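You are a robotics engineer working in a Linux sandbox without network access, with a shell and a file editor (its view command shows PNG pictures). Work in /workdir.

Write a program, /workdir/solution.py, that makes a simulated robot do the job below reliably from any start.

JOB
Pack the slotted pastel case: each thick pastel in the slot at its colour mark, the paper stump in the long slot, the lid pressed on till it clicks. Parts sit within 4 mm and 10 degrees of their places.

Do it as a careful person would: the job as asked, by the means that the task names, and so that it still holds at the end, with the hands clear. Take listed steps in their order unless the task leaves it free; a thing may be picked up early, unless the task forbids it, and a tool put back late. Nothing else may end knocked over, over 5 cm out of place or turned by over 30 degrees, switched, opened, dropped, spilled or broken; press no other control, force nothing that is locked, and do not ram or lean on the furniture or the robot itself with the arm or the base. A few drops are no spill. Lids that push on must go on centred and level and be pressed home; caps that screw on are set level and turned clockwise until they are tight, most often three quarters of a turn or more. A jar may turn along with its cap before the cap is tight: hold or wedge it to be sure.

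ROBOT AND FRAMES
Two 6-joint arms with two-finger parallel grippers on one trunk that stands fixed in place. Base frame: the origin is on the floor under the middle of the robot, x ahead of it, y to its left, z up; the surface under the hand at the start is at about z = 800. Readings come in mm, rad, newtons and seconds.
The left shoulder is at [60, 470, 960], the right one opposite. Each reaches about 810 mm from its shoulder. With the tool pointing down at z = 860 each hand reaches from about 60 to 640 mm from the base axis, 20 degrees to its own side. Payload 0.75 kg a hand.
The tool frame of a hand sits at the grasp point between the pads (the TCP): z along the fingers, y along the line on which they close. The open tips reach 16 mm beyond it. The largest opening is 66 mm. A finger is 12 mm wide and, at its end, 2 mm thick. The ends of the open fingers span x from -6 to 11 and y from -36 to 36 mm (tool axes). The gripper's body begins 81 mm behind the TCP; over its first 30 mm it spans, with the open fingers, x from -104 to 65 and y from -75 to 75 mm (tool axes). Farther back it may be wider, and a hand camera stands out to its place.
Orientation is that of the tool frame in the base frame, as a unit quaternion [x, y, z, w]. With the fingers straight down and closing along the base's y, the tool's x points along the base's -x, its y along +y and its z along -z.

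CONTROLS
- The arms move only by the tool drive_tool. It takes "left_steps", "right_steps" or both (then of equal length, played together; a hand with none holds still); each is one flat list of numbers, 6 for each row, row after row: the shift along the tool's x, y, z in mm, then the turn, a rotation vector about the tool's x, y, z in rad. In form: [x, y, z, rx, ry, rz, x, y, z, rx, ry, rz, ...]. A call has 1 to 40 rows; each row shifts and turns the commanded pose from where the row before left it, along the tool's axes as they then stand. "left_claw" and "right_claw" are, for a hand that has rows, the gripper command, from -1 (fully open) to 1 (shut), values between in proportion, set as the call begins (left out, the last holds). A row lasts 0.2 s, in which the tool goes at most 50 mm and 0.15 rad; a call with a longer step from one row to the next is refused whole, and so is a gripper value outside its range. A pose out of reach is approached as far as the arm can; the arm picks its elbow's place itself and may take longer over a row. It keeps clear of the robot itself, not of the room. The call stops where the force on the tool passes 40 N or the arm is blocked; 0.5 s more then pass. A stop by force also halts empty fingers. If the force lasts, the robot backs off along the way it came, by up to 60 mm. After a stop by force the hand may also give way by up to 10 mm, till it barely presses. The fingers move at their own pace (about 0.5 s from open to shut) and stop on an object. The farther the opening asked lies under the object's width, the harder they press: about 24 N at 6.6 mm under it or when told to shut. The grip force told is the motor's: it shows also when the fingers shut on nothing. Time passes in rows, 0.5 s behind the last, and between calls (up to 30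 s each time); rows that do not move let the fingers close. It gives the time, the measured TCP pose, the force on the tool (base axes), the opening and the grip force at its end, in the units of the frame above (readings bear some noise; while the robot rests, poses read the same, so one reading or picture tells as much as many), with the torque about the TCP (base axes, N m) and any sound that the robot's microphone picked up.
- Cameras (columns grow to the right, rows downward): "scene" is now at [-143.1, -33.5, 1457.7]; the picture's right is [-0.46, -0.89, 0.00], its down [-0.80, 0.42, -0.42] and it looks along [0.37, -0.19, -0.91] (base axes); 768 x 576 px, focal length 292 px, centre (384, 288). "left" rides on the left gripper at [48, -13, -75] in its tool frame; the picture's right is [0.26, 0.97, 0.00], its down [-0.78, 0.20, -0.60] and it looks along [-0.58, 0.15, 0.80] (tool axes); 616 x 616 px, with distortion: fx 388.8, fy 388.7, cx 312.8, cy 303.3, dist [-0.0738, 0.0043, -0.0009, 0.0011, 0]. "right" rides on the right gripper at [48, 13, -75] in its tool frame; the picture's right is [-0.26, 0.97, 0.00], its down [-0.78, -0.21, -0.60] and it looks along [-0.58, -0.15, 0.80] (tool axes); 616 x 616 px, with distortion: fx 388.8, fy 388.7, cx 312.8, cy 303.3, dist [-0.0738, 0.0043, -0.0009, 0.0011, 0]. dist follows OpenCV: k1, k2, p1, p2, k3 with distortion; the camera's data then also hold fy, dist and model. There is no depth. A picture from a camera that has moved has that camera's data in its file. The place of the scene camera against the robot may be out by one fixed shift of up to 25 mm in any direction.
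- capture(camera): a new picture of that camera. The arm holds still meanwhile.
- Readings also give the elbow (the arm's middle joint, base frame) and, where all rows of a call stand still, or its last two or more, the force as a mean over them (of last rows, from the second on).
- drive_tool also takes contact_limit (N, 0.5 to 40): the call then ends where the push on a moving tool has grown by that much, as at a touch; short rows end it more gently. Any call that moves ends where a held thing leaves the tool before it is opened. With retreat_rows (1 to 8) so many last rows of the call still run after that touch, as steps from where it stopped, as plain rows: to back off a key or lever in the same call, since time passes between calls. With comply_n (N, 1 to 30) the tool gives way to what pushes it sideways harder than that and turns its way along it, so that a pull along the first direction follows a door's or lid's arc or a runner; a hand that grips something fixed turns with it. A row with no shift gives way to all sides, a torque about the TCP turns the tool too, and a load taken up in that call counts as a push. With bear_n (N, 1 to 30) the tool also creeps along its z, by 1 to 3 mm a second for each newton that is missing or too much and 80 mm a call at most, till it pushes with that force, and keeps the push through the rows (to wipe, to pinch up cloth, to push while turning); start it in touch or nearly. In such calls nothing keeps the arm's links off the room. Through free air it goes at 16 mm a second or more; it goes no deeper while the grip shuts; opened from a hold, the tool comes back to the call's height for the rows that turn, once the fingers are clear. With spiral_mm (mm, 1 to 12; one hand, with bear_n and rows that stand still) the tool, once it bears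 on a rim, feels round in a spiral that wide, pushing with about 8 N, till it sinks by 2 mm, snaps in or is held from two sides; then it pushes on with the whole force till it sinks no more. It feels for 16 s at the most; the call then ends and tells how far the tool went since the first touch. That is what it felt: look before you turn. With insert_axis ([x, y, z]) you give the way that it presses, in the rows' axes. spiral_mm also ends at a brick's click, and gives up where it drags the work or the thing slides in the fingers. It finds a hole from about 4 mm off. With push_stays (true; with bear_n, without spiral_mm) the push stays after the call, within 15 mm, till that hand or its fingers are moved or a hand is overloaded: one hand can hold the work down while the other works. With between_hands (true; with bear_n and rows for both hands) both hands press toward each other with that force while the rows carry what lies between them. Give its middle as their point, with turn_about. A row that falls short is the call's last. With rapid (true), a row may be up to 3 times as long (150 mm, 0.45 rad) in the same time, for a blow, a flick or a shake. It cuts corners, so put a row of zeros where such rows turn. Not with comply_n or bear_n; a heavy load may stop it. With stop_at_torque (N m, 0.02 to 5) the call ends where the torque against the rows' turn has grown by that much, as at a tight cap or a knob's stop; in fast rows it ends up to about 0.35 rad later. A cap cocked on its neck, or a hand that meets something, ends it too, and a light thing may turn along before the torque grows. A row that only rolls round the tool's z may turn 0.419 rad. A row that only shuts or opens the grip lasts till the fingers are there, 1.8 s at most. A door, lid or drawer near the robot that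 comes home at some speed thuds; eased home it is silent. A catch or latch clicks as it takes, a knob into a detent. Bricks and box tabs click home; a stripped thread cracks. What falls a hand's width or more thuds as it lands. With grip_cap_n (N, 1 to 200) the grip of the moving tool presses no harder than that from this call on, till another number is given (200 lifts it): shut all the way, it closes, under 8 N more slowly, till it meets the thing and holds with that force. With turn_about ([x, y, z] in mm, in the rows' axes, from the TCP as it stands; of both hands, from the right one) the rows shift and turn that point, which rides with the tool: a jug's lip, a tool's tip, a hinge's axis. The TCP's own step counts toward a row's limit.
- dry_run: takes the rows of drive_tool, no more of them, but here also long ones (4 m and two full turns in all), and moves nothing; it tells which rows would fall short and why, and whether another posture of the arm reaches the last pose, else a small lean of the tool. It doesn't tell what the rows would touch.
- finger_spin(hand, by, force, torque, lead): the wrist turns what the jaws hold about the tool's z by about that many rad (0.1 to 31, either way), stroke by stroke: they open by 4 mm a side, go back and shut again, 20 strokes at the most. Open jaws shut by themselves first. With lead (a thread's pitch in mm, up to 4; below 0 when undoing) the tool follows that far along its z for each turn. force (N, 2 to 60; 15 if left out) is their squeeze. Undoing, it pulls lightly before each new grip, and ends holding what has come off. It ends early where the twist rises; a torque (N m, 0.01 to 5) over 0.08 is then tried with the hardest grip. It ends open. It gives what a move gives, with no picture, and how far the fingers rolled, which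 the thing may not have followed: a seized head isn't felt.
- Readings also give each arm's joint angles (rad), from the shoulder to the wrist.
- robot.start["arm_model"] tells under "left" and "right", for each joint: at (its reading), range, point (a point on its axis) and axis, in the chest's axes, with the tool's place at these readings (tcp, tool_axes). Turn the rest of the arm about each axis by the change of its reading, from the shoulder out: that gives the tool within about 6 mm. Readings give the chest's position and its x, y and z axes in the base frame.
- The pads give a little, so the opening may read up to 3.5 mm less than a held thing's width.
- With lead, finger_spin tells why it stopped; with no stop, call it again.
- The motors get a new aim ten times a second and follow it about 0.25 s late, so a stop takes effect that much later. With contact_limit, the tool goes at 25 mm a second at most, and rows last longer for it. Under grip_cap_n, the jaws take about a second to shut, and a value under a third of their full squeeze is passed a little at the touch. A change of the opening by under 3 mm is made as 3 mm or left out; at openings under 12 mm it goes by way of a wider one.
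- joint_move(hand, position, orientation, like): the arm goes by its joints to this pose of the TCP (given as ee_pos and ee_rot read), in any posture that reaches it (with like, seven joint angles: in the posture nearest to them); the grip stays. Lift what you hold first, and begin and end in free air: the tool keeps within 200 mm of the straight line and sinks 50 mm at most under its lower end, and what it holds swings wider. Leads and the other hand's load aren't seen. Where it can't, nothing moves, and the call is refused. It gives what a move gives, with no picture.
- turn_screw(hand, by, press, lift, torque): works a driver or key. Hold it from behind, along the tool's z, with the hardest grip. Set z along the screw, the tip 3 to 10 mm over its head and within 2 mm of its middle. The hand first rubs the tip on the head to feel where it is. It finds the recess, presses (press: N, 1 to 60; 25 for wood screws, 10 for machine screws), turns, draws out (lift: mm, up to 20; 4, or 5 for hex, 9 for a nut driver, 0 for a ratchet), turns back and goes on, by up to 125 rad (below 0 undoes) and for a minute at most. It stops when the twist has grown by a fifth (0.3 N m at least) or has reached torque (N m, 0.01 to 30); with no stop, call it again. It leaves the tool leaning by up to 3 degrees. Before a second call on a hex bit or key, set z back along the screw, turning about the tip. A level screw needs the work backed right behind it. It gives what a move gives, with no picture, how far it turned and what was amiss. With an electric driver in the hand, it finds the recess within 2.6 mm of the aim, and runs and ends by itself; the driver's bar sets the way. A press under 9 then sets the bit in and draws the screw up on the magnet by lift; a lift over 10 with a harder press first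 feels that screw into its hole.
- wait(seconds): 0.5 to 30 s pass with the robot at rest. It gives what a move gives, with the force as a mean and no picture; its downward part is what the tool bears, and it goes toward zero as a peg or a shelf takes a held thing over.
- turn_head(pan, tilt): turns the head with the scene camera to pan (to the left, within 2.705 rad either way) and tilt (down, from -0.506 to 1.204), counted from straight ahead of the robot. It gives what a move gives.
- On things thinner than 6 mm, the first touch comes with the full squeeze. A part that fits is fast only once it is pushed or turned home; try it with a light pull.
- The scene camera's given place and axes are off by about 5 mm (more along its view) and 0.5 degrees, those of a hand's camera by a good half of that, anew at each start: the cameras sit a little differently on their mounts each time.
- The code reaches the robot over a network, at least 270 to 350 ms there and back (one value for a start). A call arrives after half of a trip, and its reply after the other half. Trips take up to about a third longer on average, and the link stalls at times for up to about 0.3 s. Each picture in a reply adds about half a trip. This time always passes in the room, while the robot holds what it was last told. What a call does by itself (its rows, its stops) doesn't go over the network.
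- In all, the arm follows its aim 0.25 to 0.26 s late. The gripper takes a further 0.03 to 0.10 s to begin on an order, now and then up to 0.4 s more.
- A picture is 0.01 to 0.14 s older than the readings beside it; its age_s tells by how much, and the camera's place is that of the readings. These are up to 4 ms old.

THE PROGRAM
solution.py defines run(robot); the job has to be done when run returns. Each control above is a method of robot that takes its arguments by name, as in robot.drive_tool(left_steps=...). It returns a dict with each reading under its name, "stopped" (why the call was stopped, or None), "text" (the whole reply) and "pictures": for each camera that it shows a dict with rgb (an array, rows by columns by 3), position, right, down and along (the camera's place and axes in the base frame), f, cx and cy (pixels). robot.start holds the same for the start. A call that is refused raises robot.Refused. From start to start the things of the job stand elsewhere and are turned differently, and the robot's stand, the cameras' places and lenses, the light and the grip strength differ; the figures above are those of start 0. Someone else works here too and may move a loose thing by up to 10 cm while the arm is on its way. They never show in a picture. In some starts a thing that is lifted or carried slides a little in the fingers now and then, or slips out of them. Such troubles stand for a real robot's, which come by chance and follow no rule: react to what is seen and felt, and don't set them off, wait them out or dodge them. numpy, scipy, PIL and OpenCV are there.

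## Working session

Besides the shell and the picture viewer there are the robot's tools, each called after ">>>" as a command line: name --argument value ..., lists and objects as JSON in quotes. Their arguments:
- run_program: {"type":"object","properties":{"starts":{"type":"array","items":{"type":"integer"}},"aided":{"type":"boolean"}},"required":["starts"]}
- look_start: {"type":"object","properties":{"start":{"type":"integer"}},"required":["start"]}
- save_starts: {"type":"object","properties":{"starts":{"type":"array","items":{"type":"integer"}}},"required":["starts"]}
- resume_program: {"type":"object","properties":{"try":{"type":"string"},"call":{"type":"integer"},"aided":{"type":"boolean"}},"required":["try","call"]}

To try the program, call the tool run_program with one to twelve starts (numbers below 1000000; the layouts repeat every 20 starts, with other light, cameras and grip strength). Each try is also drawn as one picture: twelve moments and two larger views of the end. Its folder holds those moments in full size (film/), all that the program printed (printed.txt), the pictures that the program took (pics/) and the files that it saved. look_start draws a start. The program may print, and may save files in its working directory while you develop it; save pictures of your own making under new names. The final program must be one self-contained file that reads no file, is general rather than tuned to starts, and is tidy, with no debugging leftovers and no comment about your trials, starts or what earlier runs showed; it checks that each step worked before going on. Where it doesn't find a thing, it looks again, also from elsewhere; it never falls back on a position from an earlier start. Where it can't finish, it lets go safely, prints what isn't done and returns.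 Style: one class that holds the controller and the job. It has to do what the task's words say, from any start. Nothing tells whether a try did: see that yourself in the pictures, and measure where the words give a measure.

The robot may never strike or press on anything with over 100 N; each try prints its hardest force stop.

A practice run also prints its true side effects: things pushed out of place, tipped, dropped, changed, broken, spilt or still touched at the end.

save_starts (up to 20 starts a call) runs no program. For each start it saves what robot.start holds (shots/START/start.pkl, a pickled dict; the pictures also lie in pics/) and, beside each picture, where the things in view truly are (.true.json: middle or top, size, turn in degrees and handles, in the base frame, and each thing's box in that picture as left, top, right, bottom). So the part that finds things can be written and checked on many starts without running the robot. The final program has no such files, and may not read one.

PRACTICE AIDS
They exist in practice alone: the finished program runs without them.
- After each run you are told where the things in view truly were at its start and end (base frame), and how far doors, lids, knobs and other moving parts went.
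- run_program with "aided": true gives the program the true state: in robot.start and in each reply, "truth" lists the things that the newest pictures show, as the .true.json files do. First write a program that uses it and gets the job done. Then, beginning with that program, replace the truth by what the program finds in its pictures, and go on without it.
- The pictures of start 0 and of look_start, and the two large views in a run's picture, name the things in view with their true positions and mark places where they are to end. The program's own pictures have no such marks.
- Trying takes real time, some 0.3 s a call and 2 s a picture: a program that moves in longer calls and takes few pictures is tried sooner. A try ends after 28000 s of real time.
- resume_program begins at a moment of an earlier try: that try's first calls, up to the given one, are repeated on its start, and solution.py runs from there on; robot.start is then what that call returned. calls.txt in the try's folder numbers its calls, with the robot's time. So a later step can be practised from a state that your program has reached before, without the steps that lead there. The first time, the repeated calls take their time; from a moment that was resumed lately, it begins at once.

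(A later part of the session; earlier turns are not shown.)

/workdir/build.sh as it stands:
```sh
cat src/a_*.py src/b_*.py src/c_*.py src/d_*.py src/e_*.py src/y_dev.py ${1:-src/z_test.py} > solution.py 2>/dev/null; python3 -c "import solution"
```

```bash
cd /workdir; cat src/c_control.py
```

```text
# ---------------------------------------------------------------- the controller and the job

class PastelPacker:
    """Drives both arms, keeps track of what the cameras have seen, and packs the case."""

    def __init__(self, robot):
        self.robot = robot
        self.reading = dict(robot.start)
        self.arms = {hand: self.describe_arm(hand) for hand in HANDS}
        self.state = np.zeros(34)
        self.state[STATE["table"]] = TABLE_Z
        self.spread = np.diag(np.square(ARM_SPREAD * 2 + [20, 20, 0.2] * 3 + [2.0]))
        self.rods = []             # the pastels and the stump, as far as they have been found
        self.phantoms = []         # where the fingers have shut on nothing
        self.heard = ""
        self.lid_closed = False
        self.far_limit = np.inf    # beyond this x stand tall things

    # ------------------------------------------------------------ the arms' geometry

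    def describe_arm(self, hand):
        start, model = self.robot.start, self.robot.start["arm_model"][hand]
        chest = pose(np.array(start["chest axes"]).T, start["chest position"])
        tool = chest @ pose(Rotation.from_matrix(np.array(model["tool_axes"]).T).as_matrix(), model["tcp"])
        points = apply(chest, np.array(model["point"])[JOINTS])
        return SimpleNamespace(
            at=np.array(model["at"])[JOINTS], limits=np.array(model["range"])[JOINTS], points=points, tool=tool,
            axes=unit(np.array(model["axis"])[JOINTS] @ chest[:3, :3].T), wrist=apply(invert(tool), points[4]),
            mount=invert(self.read_pose(hand)) @ camera_pose(start["pictures"][hand]),
            command=self.read_pose(hand), way=np.zeros(6), bias=np.zeros(6), grip=None, load=None)

    def read_pose(self, hand):
        return pose(Rotation.from_quat(self.reading[hand + "_ee_rot"]).as_matrix(), self.reading[hand + "_ee_pos"])

    def forward(self, hand, joints, slopes=False):
        """The tool's pose at these joint angles, and its Jacobian if asked for."""
        arm, frame, columns = self.arms[hand], np.eye(4), []
        for point, axis, angle in zip(arm.points, arm.axes, joints - arm.at):
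            if slopes:
                columns.append((apply(frame, point), frame[:3, :3] @ axis))
            rotation = turn(axis * angle)
            frame = frame @ pose(rotation, point - rotation @ point)
        frame = frame @ arm.tool
        if not slopes:
            return frame
        points, axes = np.array(columns).transpose(1, 0, 2)
        return frame, np.c_[np.cross(axes, frame[:3, 3] - points), axes].T

    def inverse(self, hand, goal, joints):
        """Joint angles near the given ones that put the tool at a pose, or as near as they can."""
        joints, scale = np.array(joints, float), np.array([1, 1, 1, 200, 200, 200])
        for _ in range(30):
            frame, slopes = self.forward(hand, joints, slopes=True)
            error, slopes = pose_error(goal, frame) * scale, slopes * scale[:, None]
            if abs(error).max() < 0.02:
                break
            step = np.linalg.solve(slopes.T @ slopes + 20 * np.eye(6), slopes.T @ error)
            joints += step * min(1, 0.4 / abs(step).max())
            joints[2] = max(joints[2], 0.4)
        return joints

    def joints(self, hand, read=None):
        """The motors' angles, worked out from the read pose, which is told more finely than they are."""
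        told = np.array(self.reading[hand + "_joint angles"])[JOINTS]
        return self.inverse(hand, self.read_pose(hand) if read is None else read, told)

    def offsets(self, hand):
        return self.state[STATE[hand]][:6]

    def tool(self, hand):
        """Where the tool truly is."""
        return self.forward(hand, self.joints(hand) + self.offsets(hand))

    def mount(self, hand, errors=None):
        """The camera's true pose in the tool frame."""
        return self.arms[hand].mount @ twist((self.state[STATE[hand]] if errors is None else errors)[6:12])

    def stretch(self, hand, tool):
        arm = self.arms[hand]
        return np.linalg.norm(apply(tool, arm.wrist) - arm.points[1])

    def frame(self, name):
        x, y, yaw = self.state[STATE[name]]
        return pose(turn(yaw * Z), [x, y, self.table])

    @property
    def table(self):
        return self.state[STATE["table"]][0]

    def opening(self, hand):
        return self.reading[hand + "_width"]

    # ------------------------------------------------------------ moving

    def drive(self, hand, commands, opening=None, **options):
        """Send the hand through commanded poses; returns why it was stopped, if it was."""
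        arm, chain = self.arms[hand], [self.arms[hand].command]
        for command in commands:
            start, error = chain[-1], pose_error(command, chain[-1])
            count = int(1 + max(np.linalg.norm(error[:3]) / 48, np.linalg.norm(error[3:]) / 0.145))
            chain += [advanced(start, error * (k + 1) / count) for k in range(count)]
        if opening is not None:
            options[hand + "_claw"] = claw(opening)
        for first in range(0, len(chain) - 1, 40):
            rows = chain[first:first + 41]
            options[hand + "_steps"] = [float(v) for a, b in zip(rows, rows[1:]) for v in untwist(invert(a) @ b)]
            reply = self.robot.drive_tool(**options)
            self.reading.update(reply)
            self.heard += str(reply.get("heard", ""))
            arm.command = rows[-1]
            if self.reading["stopped"]:
                arm.command, arm.way = self.read_pose(hand), np.zeros(6)
                return self.reading["stopped"]
        return None

    def route(self, hand, goals, speed):
        """Motor angles, row by row, along straight lines through true poses, easing in and out."""
        joints = self.joints(hand) + self.offsets(hand)
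        here, rows = self.forward(hand, joints), [joints]
        for goal in goals:
            error = pose_error(goal, here)
            count = int(np.ceil(max(np.linalg.norm(error[:3]) / speed, np.linalg.norm(error[3:]) / 0.09, 0.1)))
            for part in np.arange(1, count + 1) / count:
                part -= 0.3 * np.sin(2 * np.pi * part) / (2 * np.pi)
                rows.append(self.inverse(hand, advanced(here, part * error), rows[-1]))
            here = goal
        return np.array(rows) - self.offsets(hand)

    def slack(self, hand):
        """How far each joint's command stands from its reading, apart from the lead against friction."""
        arm, joints = self.arms[hand], self.joints(hand)
        return self.inverse(hand, arm.command, joints) - joints - arm.way * FRICTION

    def move(self, hand, *goals, speed=28.0, **options):
        """Move through true poses, each joint's command leading by its friction."""
        arm, rows, slack = self.arms[hand], self.route(hand, goals, speed), self.slack(hand)
        commands, gone = [], 0.0
        for before, row in zip(rows, rows[1:]):
            arm.way = np.clip(arm.way + (row - before) / 0.0012, -1, 1)
            gone = min(1.0, gone + abs(row - before).max() / 0.3)
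            commands.append(self.forward(hand, row + slack + gone ** 2 * (arm.bias - slack) + arm.way * FRICTION))
        stopped = self.drive(hand, commands + commands[-1:] * 2, **options)
        if stopped:
            raise Setback(f"the {hand} arm was stopped: {stopped}")
        if gone > 0.9:
            arm.bias += 0.25 * np.clip(self.slack(hand) - arm.bias, -0.02, 0.02)

    def settle(self, hand, goal, within=0.7, tries=6):
        """Creep up on a true pose; returns the distance left."""
        for attempt in range(tries + 1):
            error = pose_error(goal, self.tool(hand))
            distance = np.linalg.norm(error[:3] * [1, 1, 0.7])
            if attempt == tries or (distance < within and np.linalg.norm(error[3:]) < 0.02):
                return distance
            self.move(hand, goal)

    def set_fingers(self, hand, opening, **options):
        """Open or shut the fingers on the spot, and wait till they are there or have stopped on something."""
        for attempt in range(4):
            before = self.opening(hand)
            self.drive(hand, [self.arms[hand].command] * 2, opening, **options)
            if abs(self.opening(hand) - opening) < 2 or (attempt and abs(self.opening(hand) - before) < 1.5):
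                return

    # ------------------------------------------------------------ looking and calibrating

    def look(self, hand, *names):
        """Take a picture with a hand's camera and fit the named things to it."""
        picture = self.robot.capture(camera=hand)["pictures"][hand]
        view = make_view(picture, None, hand)
        view.joints = self.joints(hand, camera_pose(picture) @ invert(self.arms[hand].mount))
        view.opening, view.fits = self.opening(hand), {}
        self.spread[STATE[hand], STATE[hand]] += np.square(ARM_DRIFT)
        self.place_camera(view)
        self.hide_hand(view)
        self.hide_other_hand(view)
        view.free, view.near_free = view.clear.copy(), cv2.dilate(view.clear, np.ones((25, 25)))
        hide_rods(view, self.rods)
        for name in names:
            self.track(view, name)
        return view

    def place_camera(self, view, play=np.zeros(6)):
        view.tool = self.forward(view.hand, view.joints + self.offsets(view.hand)) @ twist(play)
        view.camera = view.tool @ self.mount(view.hand)

    def hide_hand(self, view):
        local = invert(self.mount(view.hand))
        for side in (-1, 1):
            hide(view, apply(local, finger_points(side, view.opening, (0, 20, 40, 60))))
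            hide(view, apply(local, carriage_points(side, view.opening)))

    def hide_other_hand(self, view):
        other = OTHER[view.hand]
        for side in (-1, 1):
            points = apply(invert(view.camera) @ self.tool(other), finger_points(side, self.opening(other), (0, 70)))
            if points[:, 2].min() > 20:
                hide(view, points, 3)

    def absorb(self, index, value, spread):
        """Take a new estimate of some unknowns into the filter."""
        block = np.ix_(index, index)
        gain = self.spread[:, index] @ np.linalg.inv(self.spread[block])
        self.state += gain @ (value - self.state[index])
        self.spread += gain @ (spread - self.spread[block]) @ gain.T
        self.spread = (self.spread + self.spread.T) / 2

    def fit_thing(self, view, name, place=None, doubt=(0.2, 0.2, 0.001), start=None):
        """Fit a thing to a view, either at its known place or afresh near a given one."""
        index = np.r_[STATE[view.hand], STATE[name], STATE["table"]]
        prior, spread = np.r_[self.state[index], np.zeros(6)], np.diag(np.r_[np.zeros(16), np.square(PLAY)])
        spread[:16, :16] = self.spread[np.ix_(index, index)]
        if place is not None:
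            prior[12:15], spread[12:15], spread[:, 12:15] = place, 0, 0
        spread[12:15, 12:15] += np.diag(np.square(doubt))

        def camera_of(value):
            thing = pose(turn(value[14] * Z), [value[12], value[13], value[15]])
            tool = self.forward(view.hand, view.joints + value[:6]) @ twist(value[16:])
            return invert(thing) @ tool @ self.mount(view.hand, value)

        reaches = (10, 6, 4, 3) if doubt[0] < 1 else (24, 16, 10, 6, 4, 3)
        fit = fit_edges(view, EDGES[name], camera_of, prior, spread, reaches, start)
        fit.index, fit.prior_spread, fit.afresh = index, spread[:16, :16], place is not None
        fit.good = fit.count >= max(20, 0.6 * fit.shown) and fit.share > 0.3 and fit.surprise < 40
        return fit

    def accept(self, view, name, fit):
        if fit.afresh:
            self.spread[STATE[name]], self.spread[:, STATE[name]] = 0, 0
        self.spread[np.ix_(fit.index, fit.index)] = fit.prior_spread
        self.absorb(fit.index, fit.value[:16], fit.spread[:16, :16])
        self.place_camera(view, fit.value[16:])
        view.fits[name] = fit
        for rod in self.rods:
            if rod.support:
                frame = self.frame(rod.support)
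                rod.centre, rod.axis = apply(frame, rod.local_centre), frame[:3, :3] @ rod.local_axis

    def track(self, view, name):
        """Fit a thing where it was, else where a nudge may have left it, else search the view for it."""
        fit = self.fit_thing(view, name)
        if not fit.good and fit.shown >= 25:
            fit = self.fit_thing(view, name, doubt=(3, 3, 0.025))
            found = None if fit.good else self.search(view, name)
            if found:
                unmoved = self.fit_thing(view, name, start=found.value)
                fit = unmoved if unmoved.good and unmoved.count > 0.9 * found.count else found
        if fit.good:
            self.accept(view, name, fit)

    def search(self, view, name):
        fits = [self.fit_thing(view, name, place[1:], (8, 8, 0.08))
                for place in match_plan(view, name, self.frame(name)[:3, 3], (120, 120))]
        fits = [fit for fit in fits if fit.good and fit.corner and fit.count >= 70
                and (fit.share > 0.6 or fit.count > 0.88 * fit.shown)
                and (name != "case" or label_runs_right(view, fit.camera))]
        return max(fits, key=lambda fit: fit.count ** 2 / fit.shown, default=None)

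    def fit_fingers(self, view):
        """Find the camera's place on the hand from the outline of the open fingers."""
        index, everywhere = STATE[view.hand], np.ones_like(view.clear)
        prior, spread = self.state[index], self.spread[np.ix_(index, index)]
        starts = [prior + np.r_[np.zeros(6), shift, np.zeros(3)] for shift in product((-4, 0, 4), (-4, 0, 4), (-8, 0, 8))]
        fits = [fit_edges(view, finger_edges, lambda value: self.mount(view.hand, value), prior, spread,
                          (14, 8, 4, 2), start, everywhere, 0) for start in starts]
        fit = max(fits, key=lambda fit: fit.count)
        if fit.count < 35 or fit.surprise > 25:
            return False
        self.absorb(index, fit.value, fit.spread)
        return True

    def viewpoint(self, hand, target, distance, pitch=-0.35, yaw=0.0, roll=0.0, ahead=-0.22):
        """A tool pose whose camera sees a point above the fingers; it leans outward as the reach demands."""
        arm, mount = self.arms[hand], self.mount(hand)
        outward = unit((target - arm.points[1]) * [1, 1, 0])
        for lean in np.arange(0, 1.2, 0.05):
            axes = turn(lean * np.cross(outward, Z)) @ grip_axes(turn(yaw * Z) @ X, pitch, roll)
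            tool = pose(axes, target - axes @ apply(mount, distance * unit(np.array([0, ahead, 1]))))
            if self.stretch(hand, tool) < MAX_STRETCH - 15:
                break
        return tool

    def parking(self, hand):
        return pose(FINGERS_DOWN, [320, 330 * SIDE[hand], self.table + 160])

    def travel(self, hand, goal, height=70.0, **options):
        """Go to a pose by a way that keeps the tool at least so high over the table."""
        floor, here = self.table + height, self.tool(hand)
        error = pose_error(goal, here)
        near = np.linalg.norm(error[:2]) < 25 and np.linalg.norm(error[3:]) < 0.5
        rise, drop = ([] if near or end[2, 3] > floor - 5 else [shifted(end, (floor - end[2, 3]) * Z)] for end in (here, goal))
        if np.linalg.norm(error[3:]) > 2.2:
            rise.append(pose(FINGERS_DOWN, np.maximum((here + goal)[:3, 3] / 2, [-999, -999, floor])))
        self.move(hand, *rise, *drop, goal, **options)

    def park(self, hand):
        if np.linalg.norm((self.parking(hand) - self.tool(hand))[:3, 3]) > 20:
            self.travel(hand, self.parking(hand), height=80)

    def overview(self, name):
        """Rough places of a thing from the scene camera."""
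        picture = self.robot.capture(camera="scene")["pictures"]["scene"]
        view = make_view(picture, camera_pose(picture))
        middle, half = REACH[name]
        return match_plan(view, name, np.r_[middle, self.table], half)

    def hover_over(self, hand, name, distance=290, pitch=-0.3, yaw=0.0):
        """Go to where the camera sees all of a thing; empty fingers open out of the way."""
        goal = self.viewpoint(hand, self.frame(name)[:3, 3], distance, pitch, yaw)
        self.travel(hand, goal, opening=None if self.arms[hand].grip else FULL_OPENING)

    def locate(self, hand, name):
        """Find a thing with a hand's camera, from several sides, led by the scene camera."""
        for _, *place in self.overview(name):
            self.state[STATE[name]] = place
            for side in ((290, -0.3, 0.0), (330, -0.1, 0.3), (270, -0.4, -0.3)):
                self.hover_over(hand, name, *side)
                view = self.look(hand)
                fit = self.search(view, name)
                if fit and fit.sides >= 3:
                    return self.accept(view, name, fit)
        raise Setback(f"the {name} was not found")

    def confirm(self, hand, name):
        """Make sure where a thing is, by a look at the whole of it."""
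        self.park(OTHER[hand])
        self.hover_over(hand, name, 260, -0.2)
        fit = self.look(hand, name).fits.get(name)
        if not (fit and fit.corner):
            self.locate(hand, name)

    def calibrate_camera(self, hand, backdrop):
        """Find the camera's place on the hand, with the fingers in front of something light."""
        for (_, x, y, yaw), shift in product(self.overview(backdrop), ([0, 40], [0, -40], [25, 0], [-25, 0])):
            target = apply(pose(turn(yaw * Z), [x, y, self.table]), [*shift, 10])
            self.travel(hand, self.viewpoint(hand, target, 200, pitch=-0.1, ahead=-0.17), opening=FULL_OPENING)
            if self.fit_fingers(self.look(hand)):
                return
        raise Setback(f"the {hand} fingers were not seen clearly")

    def calibrate_arm(self, hand, name, poses):
        """Learn an arm's errors by looking at a known thing from several sides."""
        for distance, pitch, yaw, roll in poses:
            middle = self.frame(name)[:3, 3]
            self.travel(hand, self.viewpoint(hand, middle, distance, pitch, yaw * SIDE[hand], roll * SIDE[hand]))
            self.look(hand, name)

    def prepare(self):
        """Find the case, the lid and the board, and calibrate both arms on them."""
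        sides = ((230, 0.15, 0.4, 0.0), (220, -0.3, -0.3, -0.3), (200, 0.0, 0.0, -0.7))
        for hand in HANDS:
            self.park(hand)
        self.calibrate_camera("right", "lid")
        self.locate("right", "case")
        self.calibrate_arm("right", "case", sides)
        self.locate("right", "lid")
        self.park("right")
        self.calibrate_camera("left", "board")
        self.locate("left", "board")
        self.calibrate_arm("left", "board", sides[:2])
        self.calibrate_arm("left", "case", ((240, -0.1, -0.3, -0.3), (200, 0.0, 0.0, -0.7)))
        self.far_limit = self.frame("board")[0, 3] + 240
```

```bash
cd /workdir; cat src/c_stock.py src/d_rods.py
```

```text
    # ------------------------------------------------------------ finding the rods

    def over(self, name, points, half, middle=0.0, margin=0.0):
        """Which points lie over a rectangle on a thing."""
        local = apply(invert(self.frame(name)), points)
        return (abs(local[..., 0] - middle) < half[0] + margin) & (abs(local[..., 1]) < half[1] + margin)

    def lay(self, rod, centre, axis):
        """Note where a rod lies and on what, so that it follows when that is found to have moved."""
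        rod.centre, rod.axis, rod.support = centre, axis, None
        for name, half in (("board", BOARD_HALF), ("case", CASE_HALF)):
            if self.over(name, centre, half):
                local = invert(self.frame(name))
                rod.support, rod.local_centre, rod.local_axis = name, apply(local, centre), local[:3, :3] @ axis

    def berth(self, place, half=PASTEL_HALF):
        """A rod as it would lie in a slot or groove."""
        frame = self.frame(place[0])
        return SimpleNamespace(centre=apply(frame, place[1]), axis=frame[:3, 1], half=half)

    def vacant(self, place, rod):
        berth = self.berth(place, rod.half)
        return all(rod_distance(berth, other) > 2 * RADIUS + 2 for other in self.rods if other is not rod)

    def lies_in(self, place, rod, tolerance=1.0):
        berth = self.berth(place)
        frame = frame_along(berth.axis)
        errors = np.r_[(rod.centre - berth.centre) @ frame, rod.half * (rod.axis @ frame)[1:]]
        return (abs(errors) < tolerance * np.array([4.5, 4.0, 3.0, 4.0, 2.5])).all()

    def tone(self, views, rod):
        """A rod's colour against the board or the foam near it, which share its light; None if no rod shows."""
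        points = np.vstack([apply(self.frame("board"), BOARD_SAMPLES), apply(self.frame("case"), FOAM_SAMPLES)])
        known = np.repeat([(0, 0, 0), FOAM_TONE], [len(BOARD_SAMPLES), len(FOAM_SAMPLES)], 0)
        order, found = np.argsort(np.linalg.norm(points - rod.centre, axis=1)), []
        for view in views:
            pixels, face = project(view.picture, apply(invert(view.camera), points))[None], rod_tone(view, rod)
            nearest = order[sample(view.clear, pixels)[0, order] > 0.99][:120]
            if face is not None and len(nearest) > 20:
                found.append(face - (sample(view.tones, pixels)[0] - known)[nearest].mean(0)[[0, 1, 2, 0]])
        if not found or (self.over("case", rod.centre, CASE_HALF) and like_foam(np.mean(found, 0))):
            return None
        return np.mean(found, 0)

    def gaze(self, hand, target, distance, yaw=0.0, roll=0.0):
        self.travel(hand, self.viewpoint(hand, target, distance, -0.1, yaw, roll, ahead=-0.35), opening=FULL_OPENING)
        return self.look(hand, "board", "case")

    def spots_near(self, middle, step, with_case):
        """Where the middle of a rod may be that lies near a point."""
        spots = np.array(list(product(np.arange(-165, 166, step), np.arange(-215, 216, step), [0.0]))) + middle * [1, 1, 0]
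        on_case = self.over("case", spots, CASE_HALF, margin=3)
        levels = [GROOVE_Z * self.over("board", spots, BOARD_HALF), (FOAM_Z + 6) * on_case,
                  (LID_Z + RADIUS) * self.over("lid", spots, CASE_HALF)]
        return (spots + np.outer(self.table + np.maximum(np.max(levels, 0), RADIUS), Z))[with_case | ~on_case]

    def fit_lying(self, views, half, centre, axis, count=400):
        """The rod that lies near a guess; on the case it may be at any height and slant."""
        height = 4.0 if self.over("case", centre, CASE_HALF) else 1.5 if len(views) > 1 else 0.7
        return fit_rod(sights_of(views), half, centre, axis, (3, 2, height, 2.4 / half, 0.7 * height / half), count)

    def pick_out(self, views, middle, with_case, names):
        """Everything in some views that looks like one of the named rods."""
        seen = []
        for half, step, count in ((PASTEL_HALF, 3, 50), (STUMP_HALF, 4, 8)):
            if half in map(half_length, names):
                guesses = scan_rods(sights_of(views), half, self.spots_near(middle, step, with_case), count)
                seen += [self.fit_lying(views, half, *guess, 150) for guess in guesses]
        for view in views:
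            hide_rods(view, [rod for rod in seen if rod.likeness > SURE])
        for rod in seen:
            rod.tone = self.tone(views, rod)
        return [rod for rod in seen if all(rod_distance(rod, phantom) > 6 for phantom in self.phantoms)]

    def survey(self, hand, middle, yaw):
        """Views of the table round a point."""
        self.park(OTHER[hand])
        stations = ((-75, -100), (25, -100), (110, -100), (110, 80), (25, 80), (-75, 80))
        return [self.gaze(hand, middle + [x, y * SIDE[hand], 10], 250, yaw) for x, y in stations]

    def examine(self, rod):
        """Take a closer look at something that may be a rod."""
        hand = "left" if rod.centre[1] > -40 else "right"
        self.park(OTHER[hand])
        views = [self.gaze(hand, rod.centre, 160, yaw, roll) for yaw, roll in ((-0.3, 0.4), (0.0, 0.0), (0.3, -0.4))]
        vars(rod).update(vars(self.fit_lying(views, rod.half, rod.centre, rod.axis)), examined=True)
        rod.tone = self.tone(views, rod)

    def in_slot(self, views, name, tolerance=1.0):
        """The named rod, if the views show it lying in its slot."""
        berth = self.berth(SLOTS[name], half_length(name))
        rod = fit_rod(sights_of(views), berth.half, berth.centre, berth.axis, (2.5, 1.5, 2, 1 / berth.half, 2 / berth.half))
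        rod.name, rod.tone = name, self.tone(views, rod)
        return rod if merit(rod, name) > 0 and self.lies_in(SLOTS[name], rod, tolerance) else None

    def packed(self):
        return [rod for rod in self.rods if self.lies_in(SLOTS[rod.name], rod)]

    def inspect(self, yaw=0.0):
        """Keep as known only the rods that are seen to lie in their slots; returns the views of the case."""
        names = [rod.name for rod in self.packed()]
        self.confirm("right", "case")
        middle = self.frame("case")[:3, 3]
        views = [self.gaze("right", middle + [x, y, 10], 200, yaw) for x, y in ((-20, -70), (50, -70), (50, 70), (-20, 70))]
        self.rods = [rod for rod in (self.in_slot(views, name) for name in names) if rod]
        for rod in self.rods:
            self.lay(rod, rod.centre, rod.axis)
        return views

    def take_stock(self, yaw):
        """Find all the rods anew: those in the case, then the rest, searching ever more widely."""
        if self.packed():
            self.inspect(yaw)
        settled, seen = self.packed(), []
        names = [name for name in NAMES if name not in [rod.name for rod in settled]]
        for hand, name, aside in (("left", "board", 0), ("right", "case", 0), ("left", "board", 150), ("right", "lid", 0)):
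            if not names:
                return
            self.confirm(hand, name)
            middle = self.frame(name)[:3, 3] + aside * Y
            seen += self.pick_out(self.survey(hand, middle, yaw), middle, name == "case", names)
            for _ in range(8):
                chosen = name_rods(seen, names, settled)
                doubtful = [rod for rod in chosen if not rod.examined and not convincing(rod)]
                if not doubtful:
                    break
                self.examine(doubtful[0])
            self.rods = settled + chosen
            for rod in chosen:
                self.lay(rod, rod.centre, rod.axis)
            if len(chosen) == len(names) and all(map(convincing, chosen)):
                return

    # ------------------------------------------------------------ planning grips

    def heights(self, points, but=None, margin=1.2):
        """How high the known things, save one rod, stand under some points."""
        def over(name, half, middle=0.0):
            return self.over(name, points, half, middle, margin)

        levels = [RIB_Z * over("board", BOARD_HALF), FOAM_Z * over("case", CASE_HALF),
                  LIP_Z * (over("case", LIP_HALF) & ~self.over("case", points, CASE_INNER, margin=-margin)),
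                  LABEL_Z * over("case", (np.ptp(LABEL_X) / 2, LABEL_HALF), np.mean(LABEL_X)),
                  LID_Z * over("lid", CASE_HALF), HANDLE_Z * over("lid", HANDLE_HALF)]
        for rod in self.rods:
            if rod is not but:
                along, across, _ = ((points - rod.centre) @ frame_along(unit(rod.axis * [1, 1, 0]))).T
                bulge = np.sqrt(np.maximum((RADIUS + margin) ** 2 - across ** 2, 0))
                top = rod.centre[2] - self.table + along * rod.axis[2] + bulge
                levels.append(top * (abs(along) < rod.half + margin) * (bulge > 0))
        return self.table + np.max(levels, 0)

    def clearance(self, tool, opening, but):
        """How far the fingers stay above everything while they close from an opening on a rod."""
        points = apply(tool, np.vstack([finger_points(side, width, (0, 3, 6, 10, 15, 22, 32))
                                        for side in (-1, 1) for width in (opening, 2 * RADIUS)]))
        return (points[:, 2] - self.heights(points, but)).min()

    def stance(self, hand, rod, grip, spot, openings, clearance, most_lift):
        """The best way to have a gripped rod at a spot: the tool's pose, raised clear of what lies about."""
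        best = None
        for sign, roll in product((1, -1), (0, -0.13, 0.13, -0.26, 0.26, -0.39, 0.39)):
            tool = tool_for(grip, spot.centre, sign * spot.axis, roll)
            yaw, body = heading(sign * spot.axis), apply(tool, BODY)
            stretch = max(self.stretch(hand, tool), self.stretch(hand, shifted(tool, 30 * Z)))
            if abs(yaw) > 1.9 or stretch > MAX_STRETCH or body[:, 2].min() < self.table + 40:
                continue
            strain = ((roll / 0.2) ** 2 + (yaw / 1.6) ** 4 + (max(stretch - 560, 0) / 25) ** 2
                      + (max(body[:, 0].max() - self.far_limit, 0) / 10) ** 2)
            for opening in openings:
                if best and strain + (openings[0] - opening) / 3 > best.cost:
                    break
                lift = max(0.0, clearance - self.clearance(tool, opening, rod))
                cost = strain + (openings[0] - opening) / 3 + lift / 2 + 8 * max(lift - most_lift, 0)
                if best is None or cost < best.cost:
                    best = SimpleNamespace(cost=cost, tool=shifted(tool, lift * Z), opening=opening, lift=lift)
        return best

    def picking(self, hand, rod, grip):
        return self.stance(hand, rod, grip, rod, (30, 26, 22), PICK_CLEARANCE, GRIP_DEPTH - 1.5)

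    def placing(self, hand, rod, grip, place):
        spot = self.berth(place)
        spot.centre = spot.centre + Z
        return self.stance(hand, rod, grip, spot, (24,), DROP_CLEARANCE, 9.0)

    def plan(self, rod, place):
        """Which hand takes a rod and which lays it down, and with what grips."""
        offset = PASS_OFFSET if rod.half == PASTEL_HALF else 1.5 * PASS_OFFSET
        picks, drops = [], []
        for hand, shift, pitch in product(HANDS, (0, -offset, offset), np.radians((0, -15, 10, 20, 28, 35, 41))):
            strain, grip = (pitch / 0.4) ** 2 * (1 if pitch > 0 else 4), make_grip(shift, pitch)
            for options, way in ((picks, self.picking(hand, rod, grip)),
                                 (drops, self.placing(hand, rod, make_grip(shift, pitch, GRIP_DEPTH - 2), place))):
                if way:
                    options.append(SimpleNamespace(hand=hand, grip=grip, shift=shift, pitch=pitch, cost=way.cost + strain))

        def cost(pick, drop):
            if pick.hand == drop.hand:
                same = (pick.shift, pick.pitch) == (drop.shift, drop.pitch)
                return pick.cost + drop.cost + abs(pick.shift) / 10 if same else np.inf
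            apart = pick.shift * drop.shift < 0 and (pick.pitch - drop.pitch) * pick.shift <= 0
            return pick.cost + drop.cost + 2.5 if apart else np.inf

        best = min(product(picks, drops), key=lambda pair: cost(*pair), default=None)
        if best is None or cost(*best) == np.inf:
            raise Setback(f"the {rod.name} rod or its place is out of reach")
        return best

    def meeting(self, grips):
        """Where a rod is to change hands, each leaning to its own side with its wrist well bent."""
        best = None
        for aside, yaw, dip in sorted(product((0, -1, 1), (0, -1, 1), (0, 1, 2)), key=np.linalg.norm):
            cost = np.linalg.norm((aside, yaw, dip))
            if best and cost > best.cost:
                break
            spot, axis = np.array([PASS_X, 70.0 * aside, 0.0]), turn(0.3 * yaw * Z) @ turn(0.25 * dip * Y) @ X
            tools = {hand: tool_for(grip, spot, axis, -SIDE[hand] * PASS_ROLL) for hand, grip in grips.items()}
            rise = self.table + max(PASS_HEIGHT, *(45 - apply(tool, BODY)[:, 2].min() for tool in tools.values()))
            for hand, tool in tools.items():
                rows = self.route(hand, [shifted(tool, rise * Z)], 200)
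                cost += (max(0.65 - rows[:, 4].min(), 0) / 0.1) ** 2 + (max(abs(rows[:, 3]).max() - 1.8, 0) / 0.2) ** 2
            if best is None or cost < best.cost:
                best = SimpleNamespace(cost=cost, spot=spot + rise * Z, axis=axis)
        return best.spot, best.axis

    # ------------------------------------------------------------ seeing a rod close by

    def aim_at(self, hand, rod):
        """Correct the place of a lying rod by a look from just above it; returns how far it was out."""
        views, before = [self.look(hand, "board", "case")], rod.centre
        spots = rod.centre + np.array(list(product(np.arange(-24, 25, 3), np.arange(-24, 25, 3), [0])))
        guesses = [(rod.centre, rod.axis)] + scan_rods(sights_of(views), rod.half, spots, 3)
        fits = [self.fit_lying(views, rod.half, *guess) for guess in guesses]
        for fit in fits:
            fit.tone = self.tone(views, fit)
            free = all(rod_distance(fit, other) > 12 for other in self.rods if other is not rod)
            fit.merit = merit(fit, rod.name) + 2 * (fit is fits[0]) if free else -99
        best = max(fits, key=lambda fit: fit.merit)
        if best.merit < 1:
            raise Setback(f"the {rod.name} rod is not where it was")
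        self.lay(rod, best.centre, best.axis)
        return np.linalg.norm(rod.centre - before)

    def aim_at_held(self, hand, rod, views):
        """Correct the place of a rod that the other hand holds out, by one more look."""
        views.append(self.look(hand, "case"))
        seen = fit_rod(sights_of(views), rod.half, rod.centre, rod.axis, (2.5, 2.0, 2.0, 1.2 / rod.half, 1.2 / rod.half))
        self.follow(OTHER[hand])
        return seen

    def measure_grip(self, hand, *names):
        """See how the rod sits in the fingers; returns the view."""
        arm, view = self.arms[hand], self.look(hand, *names)
        seen = fit_held_rod(view, pose(FINGERS_DOWN, 0) @ self.mount(hand), arm.load.half,
                            FINGERS_DOWN @ arm.grip.centre, FINGERS_DOWN @ arm.grip.axis)
        arm.grip = SimpleNamespace(centre=FINGERS_DOWN @ seen.centre, axis=FINGERS_DOWN @ seen.axis)
        self.follow(hand)
        return view

    # ------------------------------------------------------------ handling the rods

    def holding(self, hand):
        return 12 < self.opening(hand) < 20

    def follow(self, hand):
        """Check that a hand still has its rod, and note where that is now."""
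        arm, tool = self.arms[hand], self.tool(hand)
        rod = arm.load
        rod.centre, rod.axis, rod.support = apply(tool, arm.grip.centre), tool[:3, :3] @ arm.grip.axis, None
        if not self.holding(hand):
            raise Setback(f"the {rod.name} rod slipped out of the {hand} hand")

    def close_on(self, hand, rod, seen, tool):
        """Shut the fingers on a rod, which centres it between them."""
        self.move(hand, tool, speed=10)
        self.settle(hand, tool)
        self.set_fingers(hand, 0, grip_cap_n=GRIP_FORCE)
        if not self.holding(hand):
            raise Setback(f"the {hand} hand missed the {rod.name} rod")
        arm, local = self.arms[hand], invert(self.tool(hand))
        axis = local[:3, :3] @ seen.axis
        arm.load = rod
        arm.grip = SimpleNamespace(centre=apply(local, seen.centre) * [1, 0, 1], axis=unit(axis * [1, 0, 1]) * -np.sign(axis[0]))

    def let_go(self, hand, opening):
        """Open the fingers and draw them back; if something hems them in, they first rise a little."""
        for _ in range(3):
            self.set_fingers(hand, opening)
            if self.opening(hand) > opening - 4:
                break
            self.move(hand, backed(self.tool(hand), 2.5))
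        self.arms[hand].grip = self.arms[hand].load = None
        self.move(hand, backed(self.tool(hand), HOVER + 5), speed=12)

    def carry(self, hand, goal):
        self.travel(hand, goal, height=CARRY_HEIGHT, speed=22)
        self.follow(hand)

    def pick(self, hand, rod, grip):
        def approach():
            way = self.picking(hand, rod, grip)
            if not way:
                raise Setback(f"the {rod.name} rod has got out of reach")
            return way

        self.park(OTHER[hand])
        for attempt in range(4):
            self.travel(hand, backed(approach().tool, HOVER if attempt == 0 else 22), height=CARRY_HEIGHT, opening=46)
            if self.aim_at(hand, rod) < 4 and attempt:
                break
        way = approach()
        self.move(hand, backed(way.tool, 20), opening=way.opening, speed=12)
        if rod.likeness < SURE:
            self.phantoms.append(SimpleNamespace(**vars(rod)))
        self.close_on(hand, rod, rod, way.tool)
        self.phantoms = [phantom for phantom in self.phantoms if rod_distance(phantom, rod) > 6]
        self.move(hand, shifted(way.tool, HOVER * Z), speed=12)
        self.measure_grip(hand)

    def pass_over(self, giver, shift, pitch):
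        """Hand a rod to the other hand, low over the table; that takes it on the side of the shift."""
        taker, arm, views = OTHER[giver], self.arms[giver], []
        rod = arm.load
        spot, axis = self.meeting({giver: arm.grip, taker: make_grip(shift, pitch, PASS_DEPTH)})
        self.carry(giver, tool_for(arm.grip, spot, axis, -SIDE[giver] * PASS_ROLL))
        self.measure_grip(giver, "case")
        shift = (TIP - arm.grip.centre) @ arm.grip.axis + 2 * shift
        if abs(shift) > min(rod.half - 5.5, STUMP_BODY - 5):
            raise Setback(f"the {rod.name} rod has slid too far to be handed over")
        grip, seen = make_grip(shift, pitch, PASS_DEPTH), rod

        def goal():
            return tool_for(grip, seen.centre, seen.axis * np.sign(seen.axis[0]), -SIDE[taker] * PASS_ROLL)

        self.travel(taker, backed(goal(), HOVER + 10), opening=46)
        seen = self.aim_at_held(taker, rod, views)
        self.move(taker, backed(goal(), 20), opening=38, speed=12)
        seen = self.aim_at_held(taker, rod, views)
        self.close_on(taker, rod, seen, goal())
        self.let_go(giver, 30)
        self.park(giver)

    def line_up(self, hand, place, height):
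        """Hold the rod over a place until a look shows it to be there; returns the way to lay it down."""
        arm, thing, confirmed = self.arms[hand], place[0], False
        way = self.placing(hand, arm.load, arm.grip, place)
        for _ in range(5):
            if not way:
                break
            hover = shifted(way.tool, height * Z)
            self.carry(hand, hover)
            if thing not in self.measure_grip(hand, thing).fits and not confirmed:
                self.confirm(hand, thing)
                confirmed, hover = True, self.tool(hand)
            way = self.placing(hand, arm.load, arm.grip, place)
            if way and np.linalg.norm((way.tool - hover)[:2, 3]) < 6:
                return way
        raise Setback(f"the {arm.load.name} rod could not be brought over its place")

    def put(self, hand, place):
        """Lay the rod that a hand holds in a slot or groove."""
        rod = self.arms[hand].load
        self.park(OTHER[hand])
        self.line_up(hand, place, 25)
        way = self.line_up(hand, place, 12)
        self.settle(hand, shifted(way.tool, 12 * Z), within=1.2)
        self.move(hand, way.tool, speed=6)
        self.settle(hand, way.tool)
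        self.follow(hand)
        self.let_go(hand, way.opening)
        berth = self.berth(place)
        self.lay(rod, berth.centre, berth.axis)

    def transfer(self, rod, place):
        """Take a rod to a slot or groove, and check that it lies in its slot."""
        pick, drop = self.plan(rod, place)
        self.pick(pick.hand, rod, pick.grip)
        if drop.hand != pick.hand:
            self.pass_over(pick.hand, drop.shift, drop.pitch)
        self.put(drop.hand, place)
        if place[0] == "case":
            self.set_fingers(drop.hand, FULL_OPENING)
            if not self.in_slot([self.look(drop.hand, "case")], rod.name, 1.3):
                raise Setback(f"the {rod.name} rod does not seem to lie in its slot")
```

```bash
cd /workdir; cat src/e_job.py src/y_dev.py src/z_run.py
```

```text
    # ------------------------------------------------------------ the lid

    def handle(self, name, lift=0.0):
        """Where the fingers take the lid's handle, and its axis, with the lid lying free or on the case."""
        frame = self.frame(name)
        height = LID_GRIP_Z + lift + LID_SEAT_Z * (name == "case")
        return apply(frame, height * Z), frame[:3, 0] * np.sign(frame[1, 0])

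    def lid_grip(self):
        """The most upright grip on the handle with which the arm reaches both the lid and the case."""
        for pitch in np.radians((0, 10, 20, 28, 35, 42)):
            grip = make_grip(0, pitch, 7)
            tools = [tool_for(grip, *self.handle(name, lift)) for name in ("lid", "case") for lift in (-5, 40)]
            if max(self.stretch(LID_HAND, tool) for tool in tools) < MAX_STRETCH - 8:
                return grip
        raise Setback("the lid or the case is out of reach")

    def take_lid(self):
        hand = LID_HAND
        self.confirm(hand, "lid")
        grip = self.lid_grip()
        for name, back in (("case", 110), ("lid", 110), ("lid", 35), ("lid", 25)):
            self.travel(hand, backed(tool_for(grip, *self.handle(name)), back), opening=FULL_OPENING)
            if name not in self.look(hand, name).fits and back != 25:
                raise Setback(f"the {name} is not where it was")
        tool = tool_for(grip, *self.handle("lid"))
        self.move(hand, tool, speed=10, opening=34)
        self.settle(hand, tool)
        self.set_fingers(hand, 0, grip_cap_n=200)
        if not self.holding(hand):
            raise Setback("the fingers missed the lid's handle")
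        local, (centre, axis) = invert(self.tool(hand)), self.handle("lid")
        axis = unit(local[:3, :3] @ axis * [1, 0, 1])
        self.arms[hand].grip = SimpleNamespace(centre=apply(local, centre) * [1, 0, 1], axis=axis)
        self.move(hand, shifted(tool, (LID_SEAT_Z + LID_LIFT) * Z), speed=10)
        self.measure_lid()

    def held_lid(self):
        """The lid's frame within the tool's."""
        grip = self.arms[LID_HAND].grip
        axes = FINGERS_DOWN @ frame_along(FINGERS_DOWN @ grip.axis)
        return pose(axes, grip.centre - LID_GRIP_Z * axes[:, 2])

    def measure_lid(self):
        """See how the lid sits in the fingers."""
        hand, before = LID_HAND, self.held_lid()
        if not self.holding(hand):
            raise Setback("the lid slipped out of the fingers")
        rods, self.rods = self.rods, []
        view, self.rods = self.look(hand), rods

        def lid_of(value):
            return before @ pose(np.eye(3), LID_GRIP_Z * Z) @ twist(value) @ pose(np.eye(3), -LID_GRIP_Z * Z)

        for doubt, reaches in (((1, 0.4, 0.7, 0.004, 0.008, 0.004), (8, 5, 3)), ((6, 0.6, 4, 0.01, 0.06, 0.01), (40, 24, 14, 8, 5, 3))):
            fit = fit_edges(view, lid_edges, lambda value: invert(lid_of(value)) @ self.mount(hand),
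                            np.zeros(6), np.diag(np.square(doubt)), reaches)
            if fit.count > 0.6 * fit.shown and fit.share > 0.4 and fit.surprise < 20:
                lid = lid_of(fit.value)
                self.arms[hand].grip = SimpleNamespace(centre=apply(lid, LID_GRIP_Z * Z), axis=lid[:3, 0])
                return
        raise Setback("the lid does not show as it should in the fingers")

    def case_under_lid(self):
        """Whether the free hand's camera finds the case under the lid that is held over it."""
        hand, (centre, axis) = OTHER[LID_HAND], self.handle("case", -30)
        self.travel(hand, self.viewpoint(hand, centre + 70 * axis, 270, -0.1, 0, -0.75, ahead=-0.3), opening=FULL_OPENING)
        view = self.look(hand)
        corners = list(product((-CASE_HALF[0], CASE_HALF[0]), (-CASE_HALF[1], CASE_HALF[1]), (0, LID_Z)))
        hide(view, apply(invert(view.camera) @ self.tool(LID_HAND) @ self.held_lid(), corners))
        fit = self.fit_thing(view, "case")
        return fit.good and fit.corner

    def lid_over(self, name, lift):
        return tool_for(self.arms[LID_HAND].grip, *self.handle(name, lift))

    def press_lid(self):
        """Push the lid down, harder and harder, till it is heard to click."""
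        hand, arm = LID_HAND, self.arms[LID_HAND]
        for _ in range(14):
            stopped = self.drive(hand, [shifted(arm.command, -1.5 * min(row, 3) * Z) for row in range(1, 6)])
            if "snap" in self.heard:
                return True
            if stopped:
                break
        return False

    def close_lid(self):
        hand = LID_HAND
        self.take_lid()
        self.move(hand, self.lid_over("case", LID_LIFT), speed=18)
        self.measure_lid()
        self.settle(hand, self.lid_over("case", LID_LIFT), within=1.5)
        if not self.case_under_lid():
            raise Setback("the case is not under the lid")
        self.move(hand, self.lid_over("case", 9), speed=4)
        self.measure_lid()
        self.settle(hand, self.lid_over("case", 9), within=0.5)
        self.heard = ""
        self.move(hand, self.lid_over("case", -2), speed=3)
        if not self.press_lid():
            raise Setback("the lid did not click")
        self.lid_closed = True
        self.move(hand, self.tool(hand))
        self.let_go(hand, 40)

    # ------------------------------------------------------------ the job

    def free_grooves(self, rod):
        """The grooves of the board that a rod could be laid in, nearest to the case first."""
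        grooves = [place for place in GROOVES if (place[1][1] == 0) == (rod.name == STUMP) and self.vacant(place, rod)]
        return sorted(grooves, key=lambda place: np.linalg.norm(self.berth(place).centre - self.frame("case")[:3, 3]))

    def pack_rods(self):
        """Take each loose rod to its slot, the stump last; one that blocks a slot makes way first."""
        while len(self.packed()) < len(self.rods):
            names = [rod.name for rod in self.packed()]
            loose = sorted((rod for rod in self.rods if rod.name not in names),
                           key=lambda rod: (rod.support != "case", NAMES.index(rod.name)))
            ready = [rod for rod in loose if self.vacant(SLOTS[rod.name], rod)]
            if ready:
                self.transfer(ready[0], SLOTS[ready[0].name])
            else:
                self.transfer(loose[0], self.free_grooves(loose[0])[0])

    def set_down(self, hand):
        """Lay down what a hand holds: the lid where it came from, a rod in a groove or slot within reach."""
        arm = self.arms[hand]
        if arm.load is None:
            self.travel(hand, self.lid_over("lid", 10), height=LID_GRIP_Z + LID_SEAT_Z + LID_LIFT, speed=15)
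            self.move(hand, self.lid_over("lid", 0.5), speed=4)
            return self.let_go(hand, 40)
        own = [SLOTS[arm.load.name]] if self.vacant(SLOTS[arm.load.name], arm.load) else []
        for place in own + self.free_grooves(arm.load):
            if self.placing(hand, arm.load, arm.grip, place):
                return self.put(hand, place)
        self.lower_and_open(hand)

    def lower_and_open(self, hand):
        tool = self.tool(hand)
        below = apply(tool, self.arms[hand].grip.centre)
        height = self.heights(below[None], self.arms[hand].load, 25)[0] + (12 if self.arms[hand].load else LID_GRIP_Z)
        self.move(hand, shifted(tool, (height - below[2]) * Z), speed=8)
        self.let_go(hand, 30)

    def recover(self):
        """After a setback: draw the empty hands back, lay down what is still held, and clear the view."""
        for hand in sorted(HANDS, key=lambda hand: self.arms[hand].grip is not None and self.holding(hand)):
            arm = self.arms[hand]
            try:
                if arm.grip is not None and self.holding(hand):
                    self.move(hand, shifted(self.tool(hand), 15 * Z), speed=8)
                    self.set_down(hand)
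                elif self.tool(hand)[2, 3] < self.table + 120:
                    self.let_go(hand, max(26, self.opening(hand)))
                arm.grip = arm.load = None
                self.park(hand)
            except Setback as trouble:
                print(f"While clearing up, {trouble}.")

    def attempt(self, number):
        if not np.isfinite(self.far_limit):
            self.prepare()
        self.take_stock(yaw=(0.0, 0.35, -0.35)[number % 3])
        if len(self.packed()) < len(self.rods):
            self.pack_rods()
            self.inspect()
        if len(self.packed()) < len(NAMES):
            raise Setback("not all rods are in their slots")
        self.close_lid()

    def do_job(self):
        for number in range(ATTEMPTS):
            try:
                if not self.lid_closed:
                    self.attempt(number)
            except Setback as trouble:
                print(f"Setback: {trouble}.")
                self.recover()
        for hand in HANDS:
            self.park(hand)
        missing = [name for name in NAMES if name not in [rod.name for rod in self.packed()]]
        print("The case is packed and shut." if self.lid_closed else
              f"Not done: the lid is not on; not in their slots: {', '.join(missing) or 'none'}.")

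# ======== development only
import pickle, time, traceback
np.set_printoptions(suppress=True, linewidth=200, precision=1)
def plain(r): return {k:v for k,v in vars(r).items()}
class Dev(PastelPacker):
    def __init__(s, robot):
        s.log=[]; s.events=[]; s.tag=None; s.settles=[]; s.npic=0; s.ncall=0; s.truth={}; s.t0=time.process_time()
        cap=robot.capture; drv=robot.drive_tool
        class R:
            start=robot.start; Refused=robot.Refused
            def capture(_, camera):
                r=cap(camera=camera); s.npic+=1; s.note_truth(r); return r
            def drive_tool(_, **k):
                r=drv(**k); s.note_truth(r); s.ncall+=1
                if r['stopped']: print('!!',s.npic,r['stopped'][:110])
                if r.get('heard'): s.ev('heard',r['heard'])
                return r
            def __getattr__(_, n): return getattr(robot,n)
        s.note_truth(robot.start)
        super().__init__(R())
    def ev(s,*a): s.events.append(f"[{s.npic} t{s.reading['clock']:.0f}] "+' '.join(str(x) for x in a))
    def note_truth(s,r):
        for t in r.get('truth',[]): s.truth[t['name']]=t
    def look(s,hand,*names):
        import sys
        stack=[]; f=sys._getframe(1)
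        while f and f.f_code.co_name!='run': stack.append(f.f_code.co_name); f=f.f_back
        kind=[k for k in ('examine','survey','inspect','confirm','locate','aim_at','aim_at_held','measure_grip','measure_lid','case_under_lid','take_lid','transfer') if k in stack]
        kind=[k for k in stack if k in kind][:1]; tag=({'aim_at':'aim','aim_at_held':'pass','measure_grip':'grip','transfer':'seat'}.get(kind[0],kind[0]),) if kind else None
        if tag and tag[0] in('aim','pass','grip','seat'): tag+=(s.now,)
        v=super().look(hand,*names); v.n=s.npic
        s.log.append(dict(n=s.npic,hand=hand,camera=v.camera,tool=v.tool,joints=v.joints,opening=v.opening,state=s.state.copy(),spread=s.spread.copy(),truth=dict(s.truth),clock=s.reading['clock'],names=names,fits=list(v.fits),grips={h:s.arms[h].grip and plain(s.arms[h].grip) for h in HANDS},rods=[plain(r) for r in s.rods],tag=tag,tools={h:s.tool(h) for h in HANDS},widths={h:s.opening(h) for h in HANDS}))
        return v
    def accept(s,view,name,fit):
        old=s.state[STATE[name]].copy(); super().accept(view,name,fit); d=(s.state[STATE[name]]-old)*[1,1,57.3]
        if s.far_limit<1e9 and abs(d).max()>2: s.ev('moved',name,d,fit.count,fit.shown)
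    def transfer(s,rod,place): s.now=rod.name; s.ev('transfer',rod.name,place[0]); super().transfer(rod,place)
    def examine(s,rod):
        a=(rod.name,rod.centre,round(rod.likeness,2)); super().examine(rod); s.ev('examine',*a,'->',round(rod.likeness,2),(rod.marks*100).round(),None if rod.tone is None else (rod.tone*100).round())
    def take_stock(s,yaw):
        super().take_stock(yaw); s.ev('stock',len(s.rods),[(r.name,round(float(r.likeness),2),round(float(colour_misfit(r.tone,r.name)),1)) for r in s.rods if r.likeness<.42 or colour_misfit(r.tone,r.name)>2.5])
    def aim_at(s,hand,rod):
        d=super().aim_at(hand,rod)
        if d>3: s.ev('aim',rod.name,round(d))
        return d
    def measure_grip(s,hand,*names):
        g=s.arms[hand].grip; v=super().measure_grip(hand,*names); h=s.arms[hand].grip; d=h.centre-g.centre; t=np.degrees(np.cross(g.axis,h.axis)[1])
        if abs(d).max()>3 or abs(t)>6: s.ev('slid',hand,d,round(t))
        return v
    def measure_lid(s):
        g=s.arms['right'].grip; super().measure_lid(); h=s.arms['right'].grip; s.ev('lid',h.centre-g.centre,np.degrees(np.cross(g.axis,h.axis)))
    def press_lid(s):
        z=lambda: apply(s.tool('right'),s.arms['right'].grip.centre)-s.handle('case')[0]
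        a=z(); r=super().press_lid(); s.ev('press',a,z(),s.reading['right_wrist_force']); return r
    def recover(s): s.ev('recover',s.opening('left'),s.opening('right')); print('  at pic',s.npic); super().recover()
    def save(s):
        pickle.dump((s.log,{k:v for k,v in s.robot.start.items() if k!='pictures'},s.settles),open('log.pkl','wb')); open('events.txt','w').write('\n'.join(s.events)+'\n')
        print('cpu',round(time.process_time()-s.t0),'pics',s.npic,'clock',round(s.reading['clock']))
def run(robot):
    p=Dev(robot)
    try: p.do_job()
    except Exception: print(traceback.format_exc()[-500:])
    p.save()
```

```bash
cd /workdir; ./build.sh src/z_run.py; ls runs
```

```text
002_start0
003_start12
003_start8
004_start0
004_start16
004_start8
005_start0
005_start16
006_start8
007_start25
007_start32
007_start36
008_start8
009_start42
009_start45
009_start50
009_start55
009_start56
009_start57
```

>>> run_program --starts '[100]'

```text
start 100: the program ran to its end; ended at 1467 s after 805 calls; force stops 0; side effects: none; picture: runs/010_start100/film.png
truly, at the start (base frame, mm): slotted pastel case middle [388.0, -211.0, 810.0], turned -90.0 degrees; thick cream pastel middle [321.0, 39.0, 814.0], turned -6.0 degrees; thick yellow pastel middle [412.0, 186.0, 814.0], turned -6.0 degrees; thick pink pastel middle [395.0, 31.0, 814.0], turned -6.0 degrees; thick orange pastel middle [339.0, 194.0, 814.0], turned -6.0 degrees; thick red pastel middle [334.0, 155.0, 814.0], turned -6.0 degrees; thick brown pastel middle [326.0, 78.0, 814.0], turned -6.0 degrees; thick white pastel middle [403.0, 108.0, 814.0], turned -6.0 degrees; thick grey pastel middle [421.0, 147.0, 814.0], turned 177.0 degrees; thick teal pastel middle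 [330.0, 117.0, 814.0], turned -6.0 degrees; thick blue pastel middle [317.0, 0.0, 814.0], turned -6.0 degrees; thick purple pastel middle [399.0, 69.0, 814.0], turned -6.0 degrees; thick black pastel middle [390.0, -8.0, 814.0], turned -6.0 degrees; thick paper stump middle [380.0, 231.0, 814.0], turned -6.0 degrees; pastel case lid middle [355.0, -507.0, 821.0], turned -87.0 degrees; ribbed sorting board middle [367.0, 112.0, 805.0], turned -96.0 degrees
truly, at the end (base frame, mm): slotted pastel case middle [388.0, -211.0, 810.0], turned -90.0 degrees; thick cream pastel middle [349.0, -101.0, 817.0], turned 0.0 degrees; thick yellow pastel middle [350.0, -139.0, 817.0], turned -1.0 degrees; thick pink pastel middle [345.0, -175.0, 817.0], turned 0.0 degrees; thick orange pastel middle [346.0, -210.0, 817.0], turned 3.0 degrees; thick red pastel middle [346.0, -247.0, 817.0], turned 0.0 degrees; thick brown pastel middle [349.0, -283.0, 818.0], turned 1.0 degrees; thick white pastel middle [429.0, -103.0, 817.0], turned 3.0 degrees; thick grey pastel middle [427.0, -140.0, 817.0], turned -177.0 degrees; thick teal pastel middle [427.0, -175.0, 817.0], turned 2.0 degrees; thick blue pastel middle [427.0, -211.0, 817.0], turned 1.0 degrees; thick purple pastel middle [427.0, -250.0, 817.0], turned 0.0 degrees; thick black pastel middle [428.0, -282.0, 817.0], turned 1.0 degrees; thick paper stump middle [389.0, -318.0, 817.0], turned 0.0 degrees; pastel case lid middle [355.0, -507.0, 821.0], turned -87.0 degrees; ribbed sorting board middle [367.0, 113.0, 805.0], turned -96.0 degrees
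Setback: the right hand missed the cream rod.
  at pic 77
Setback: not all rods are in their slots.
  at pic 154
Setback: not all rods are in their slots.
  at pic 184
Setback: the white rod is not where it was.
  at pic 208
Setback: the case is not under the lid.
  at pic 238
Not done: the lid is not on; not in their slots: none.
cpu 193 pics 238 clock 1466
```

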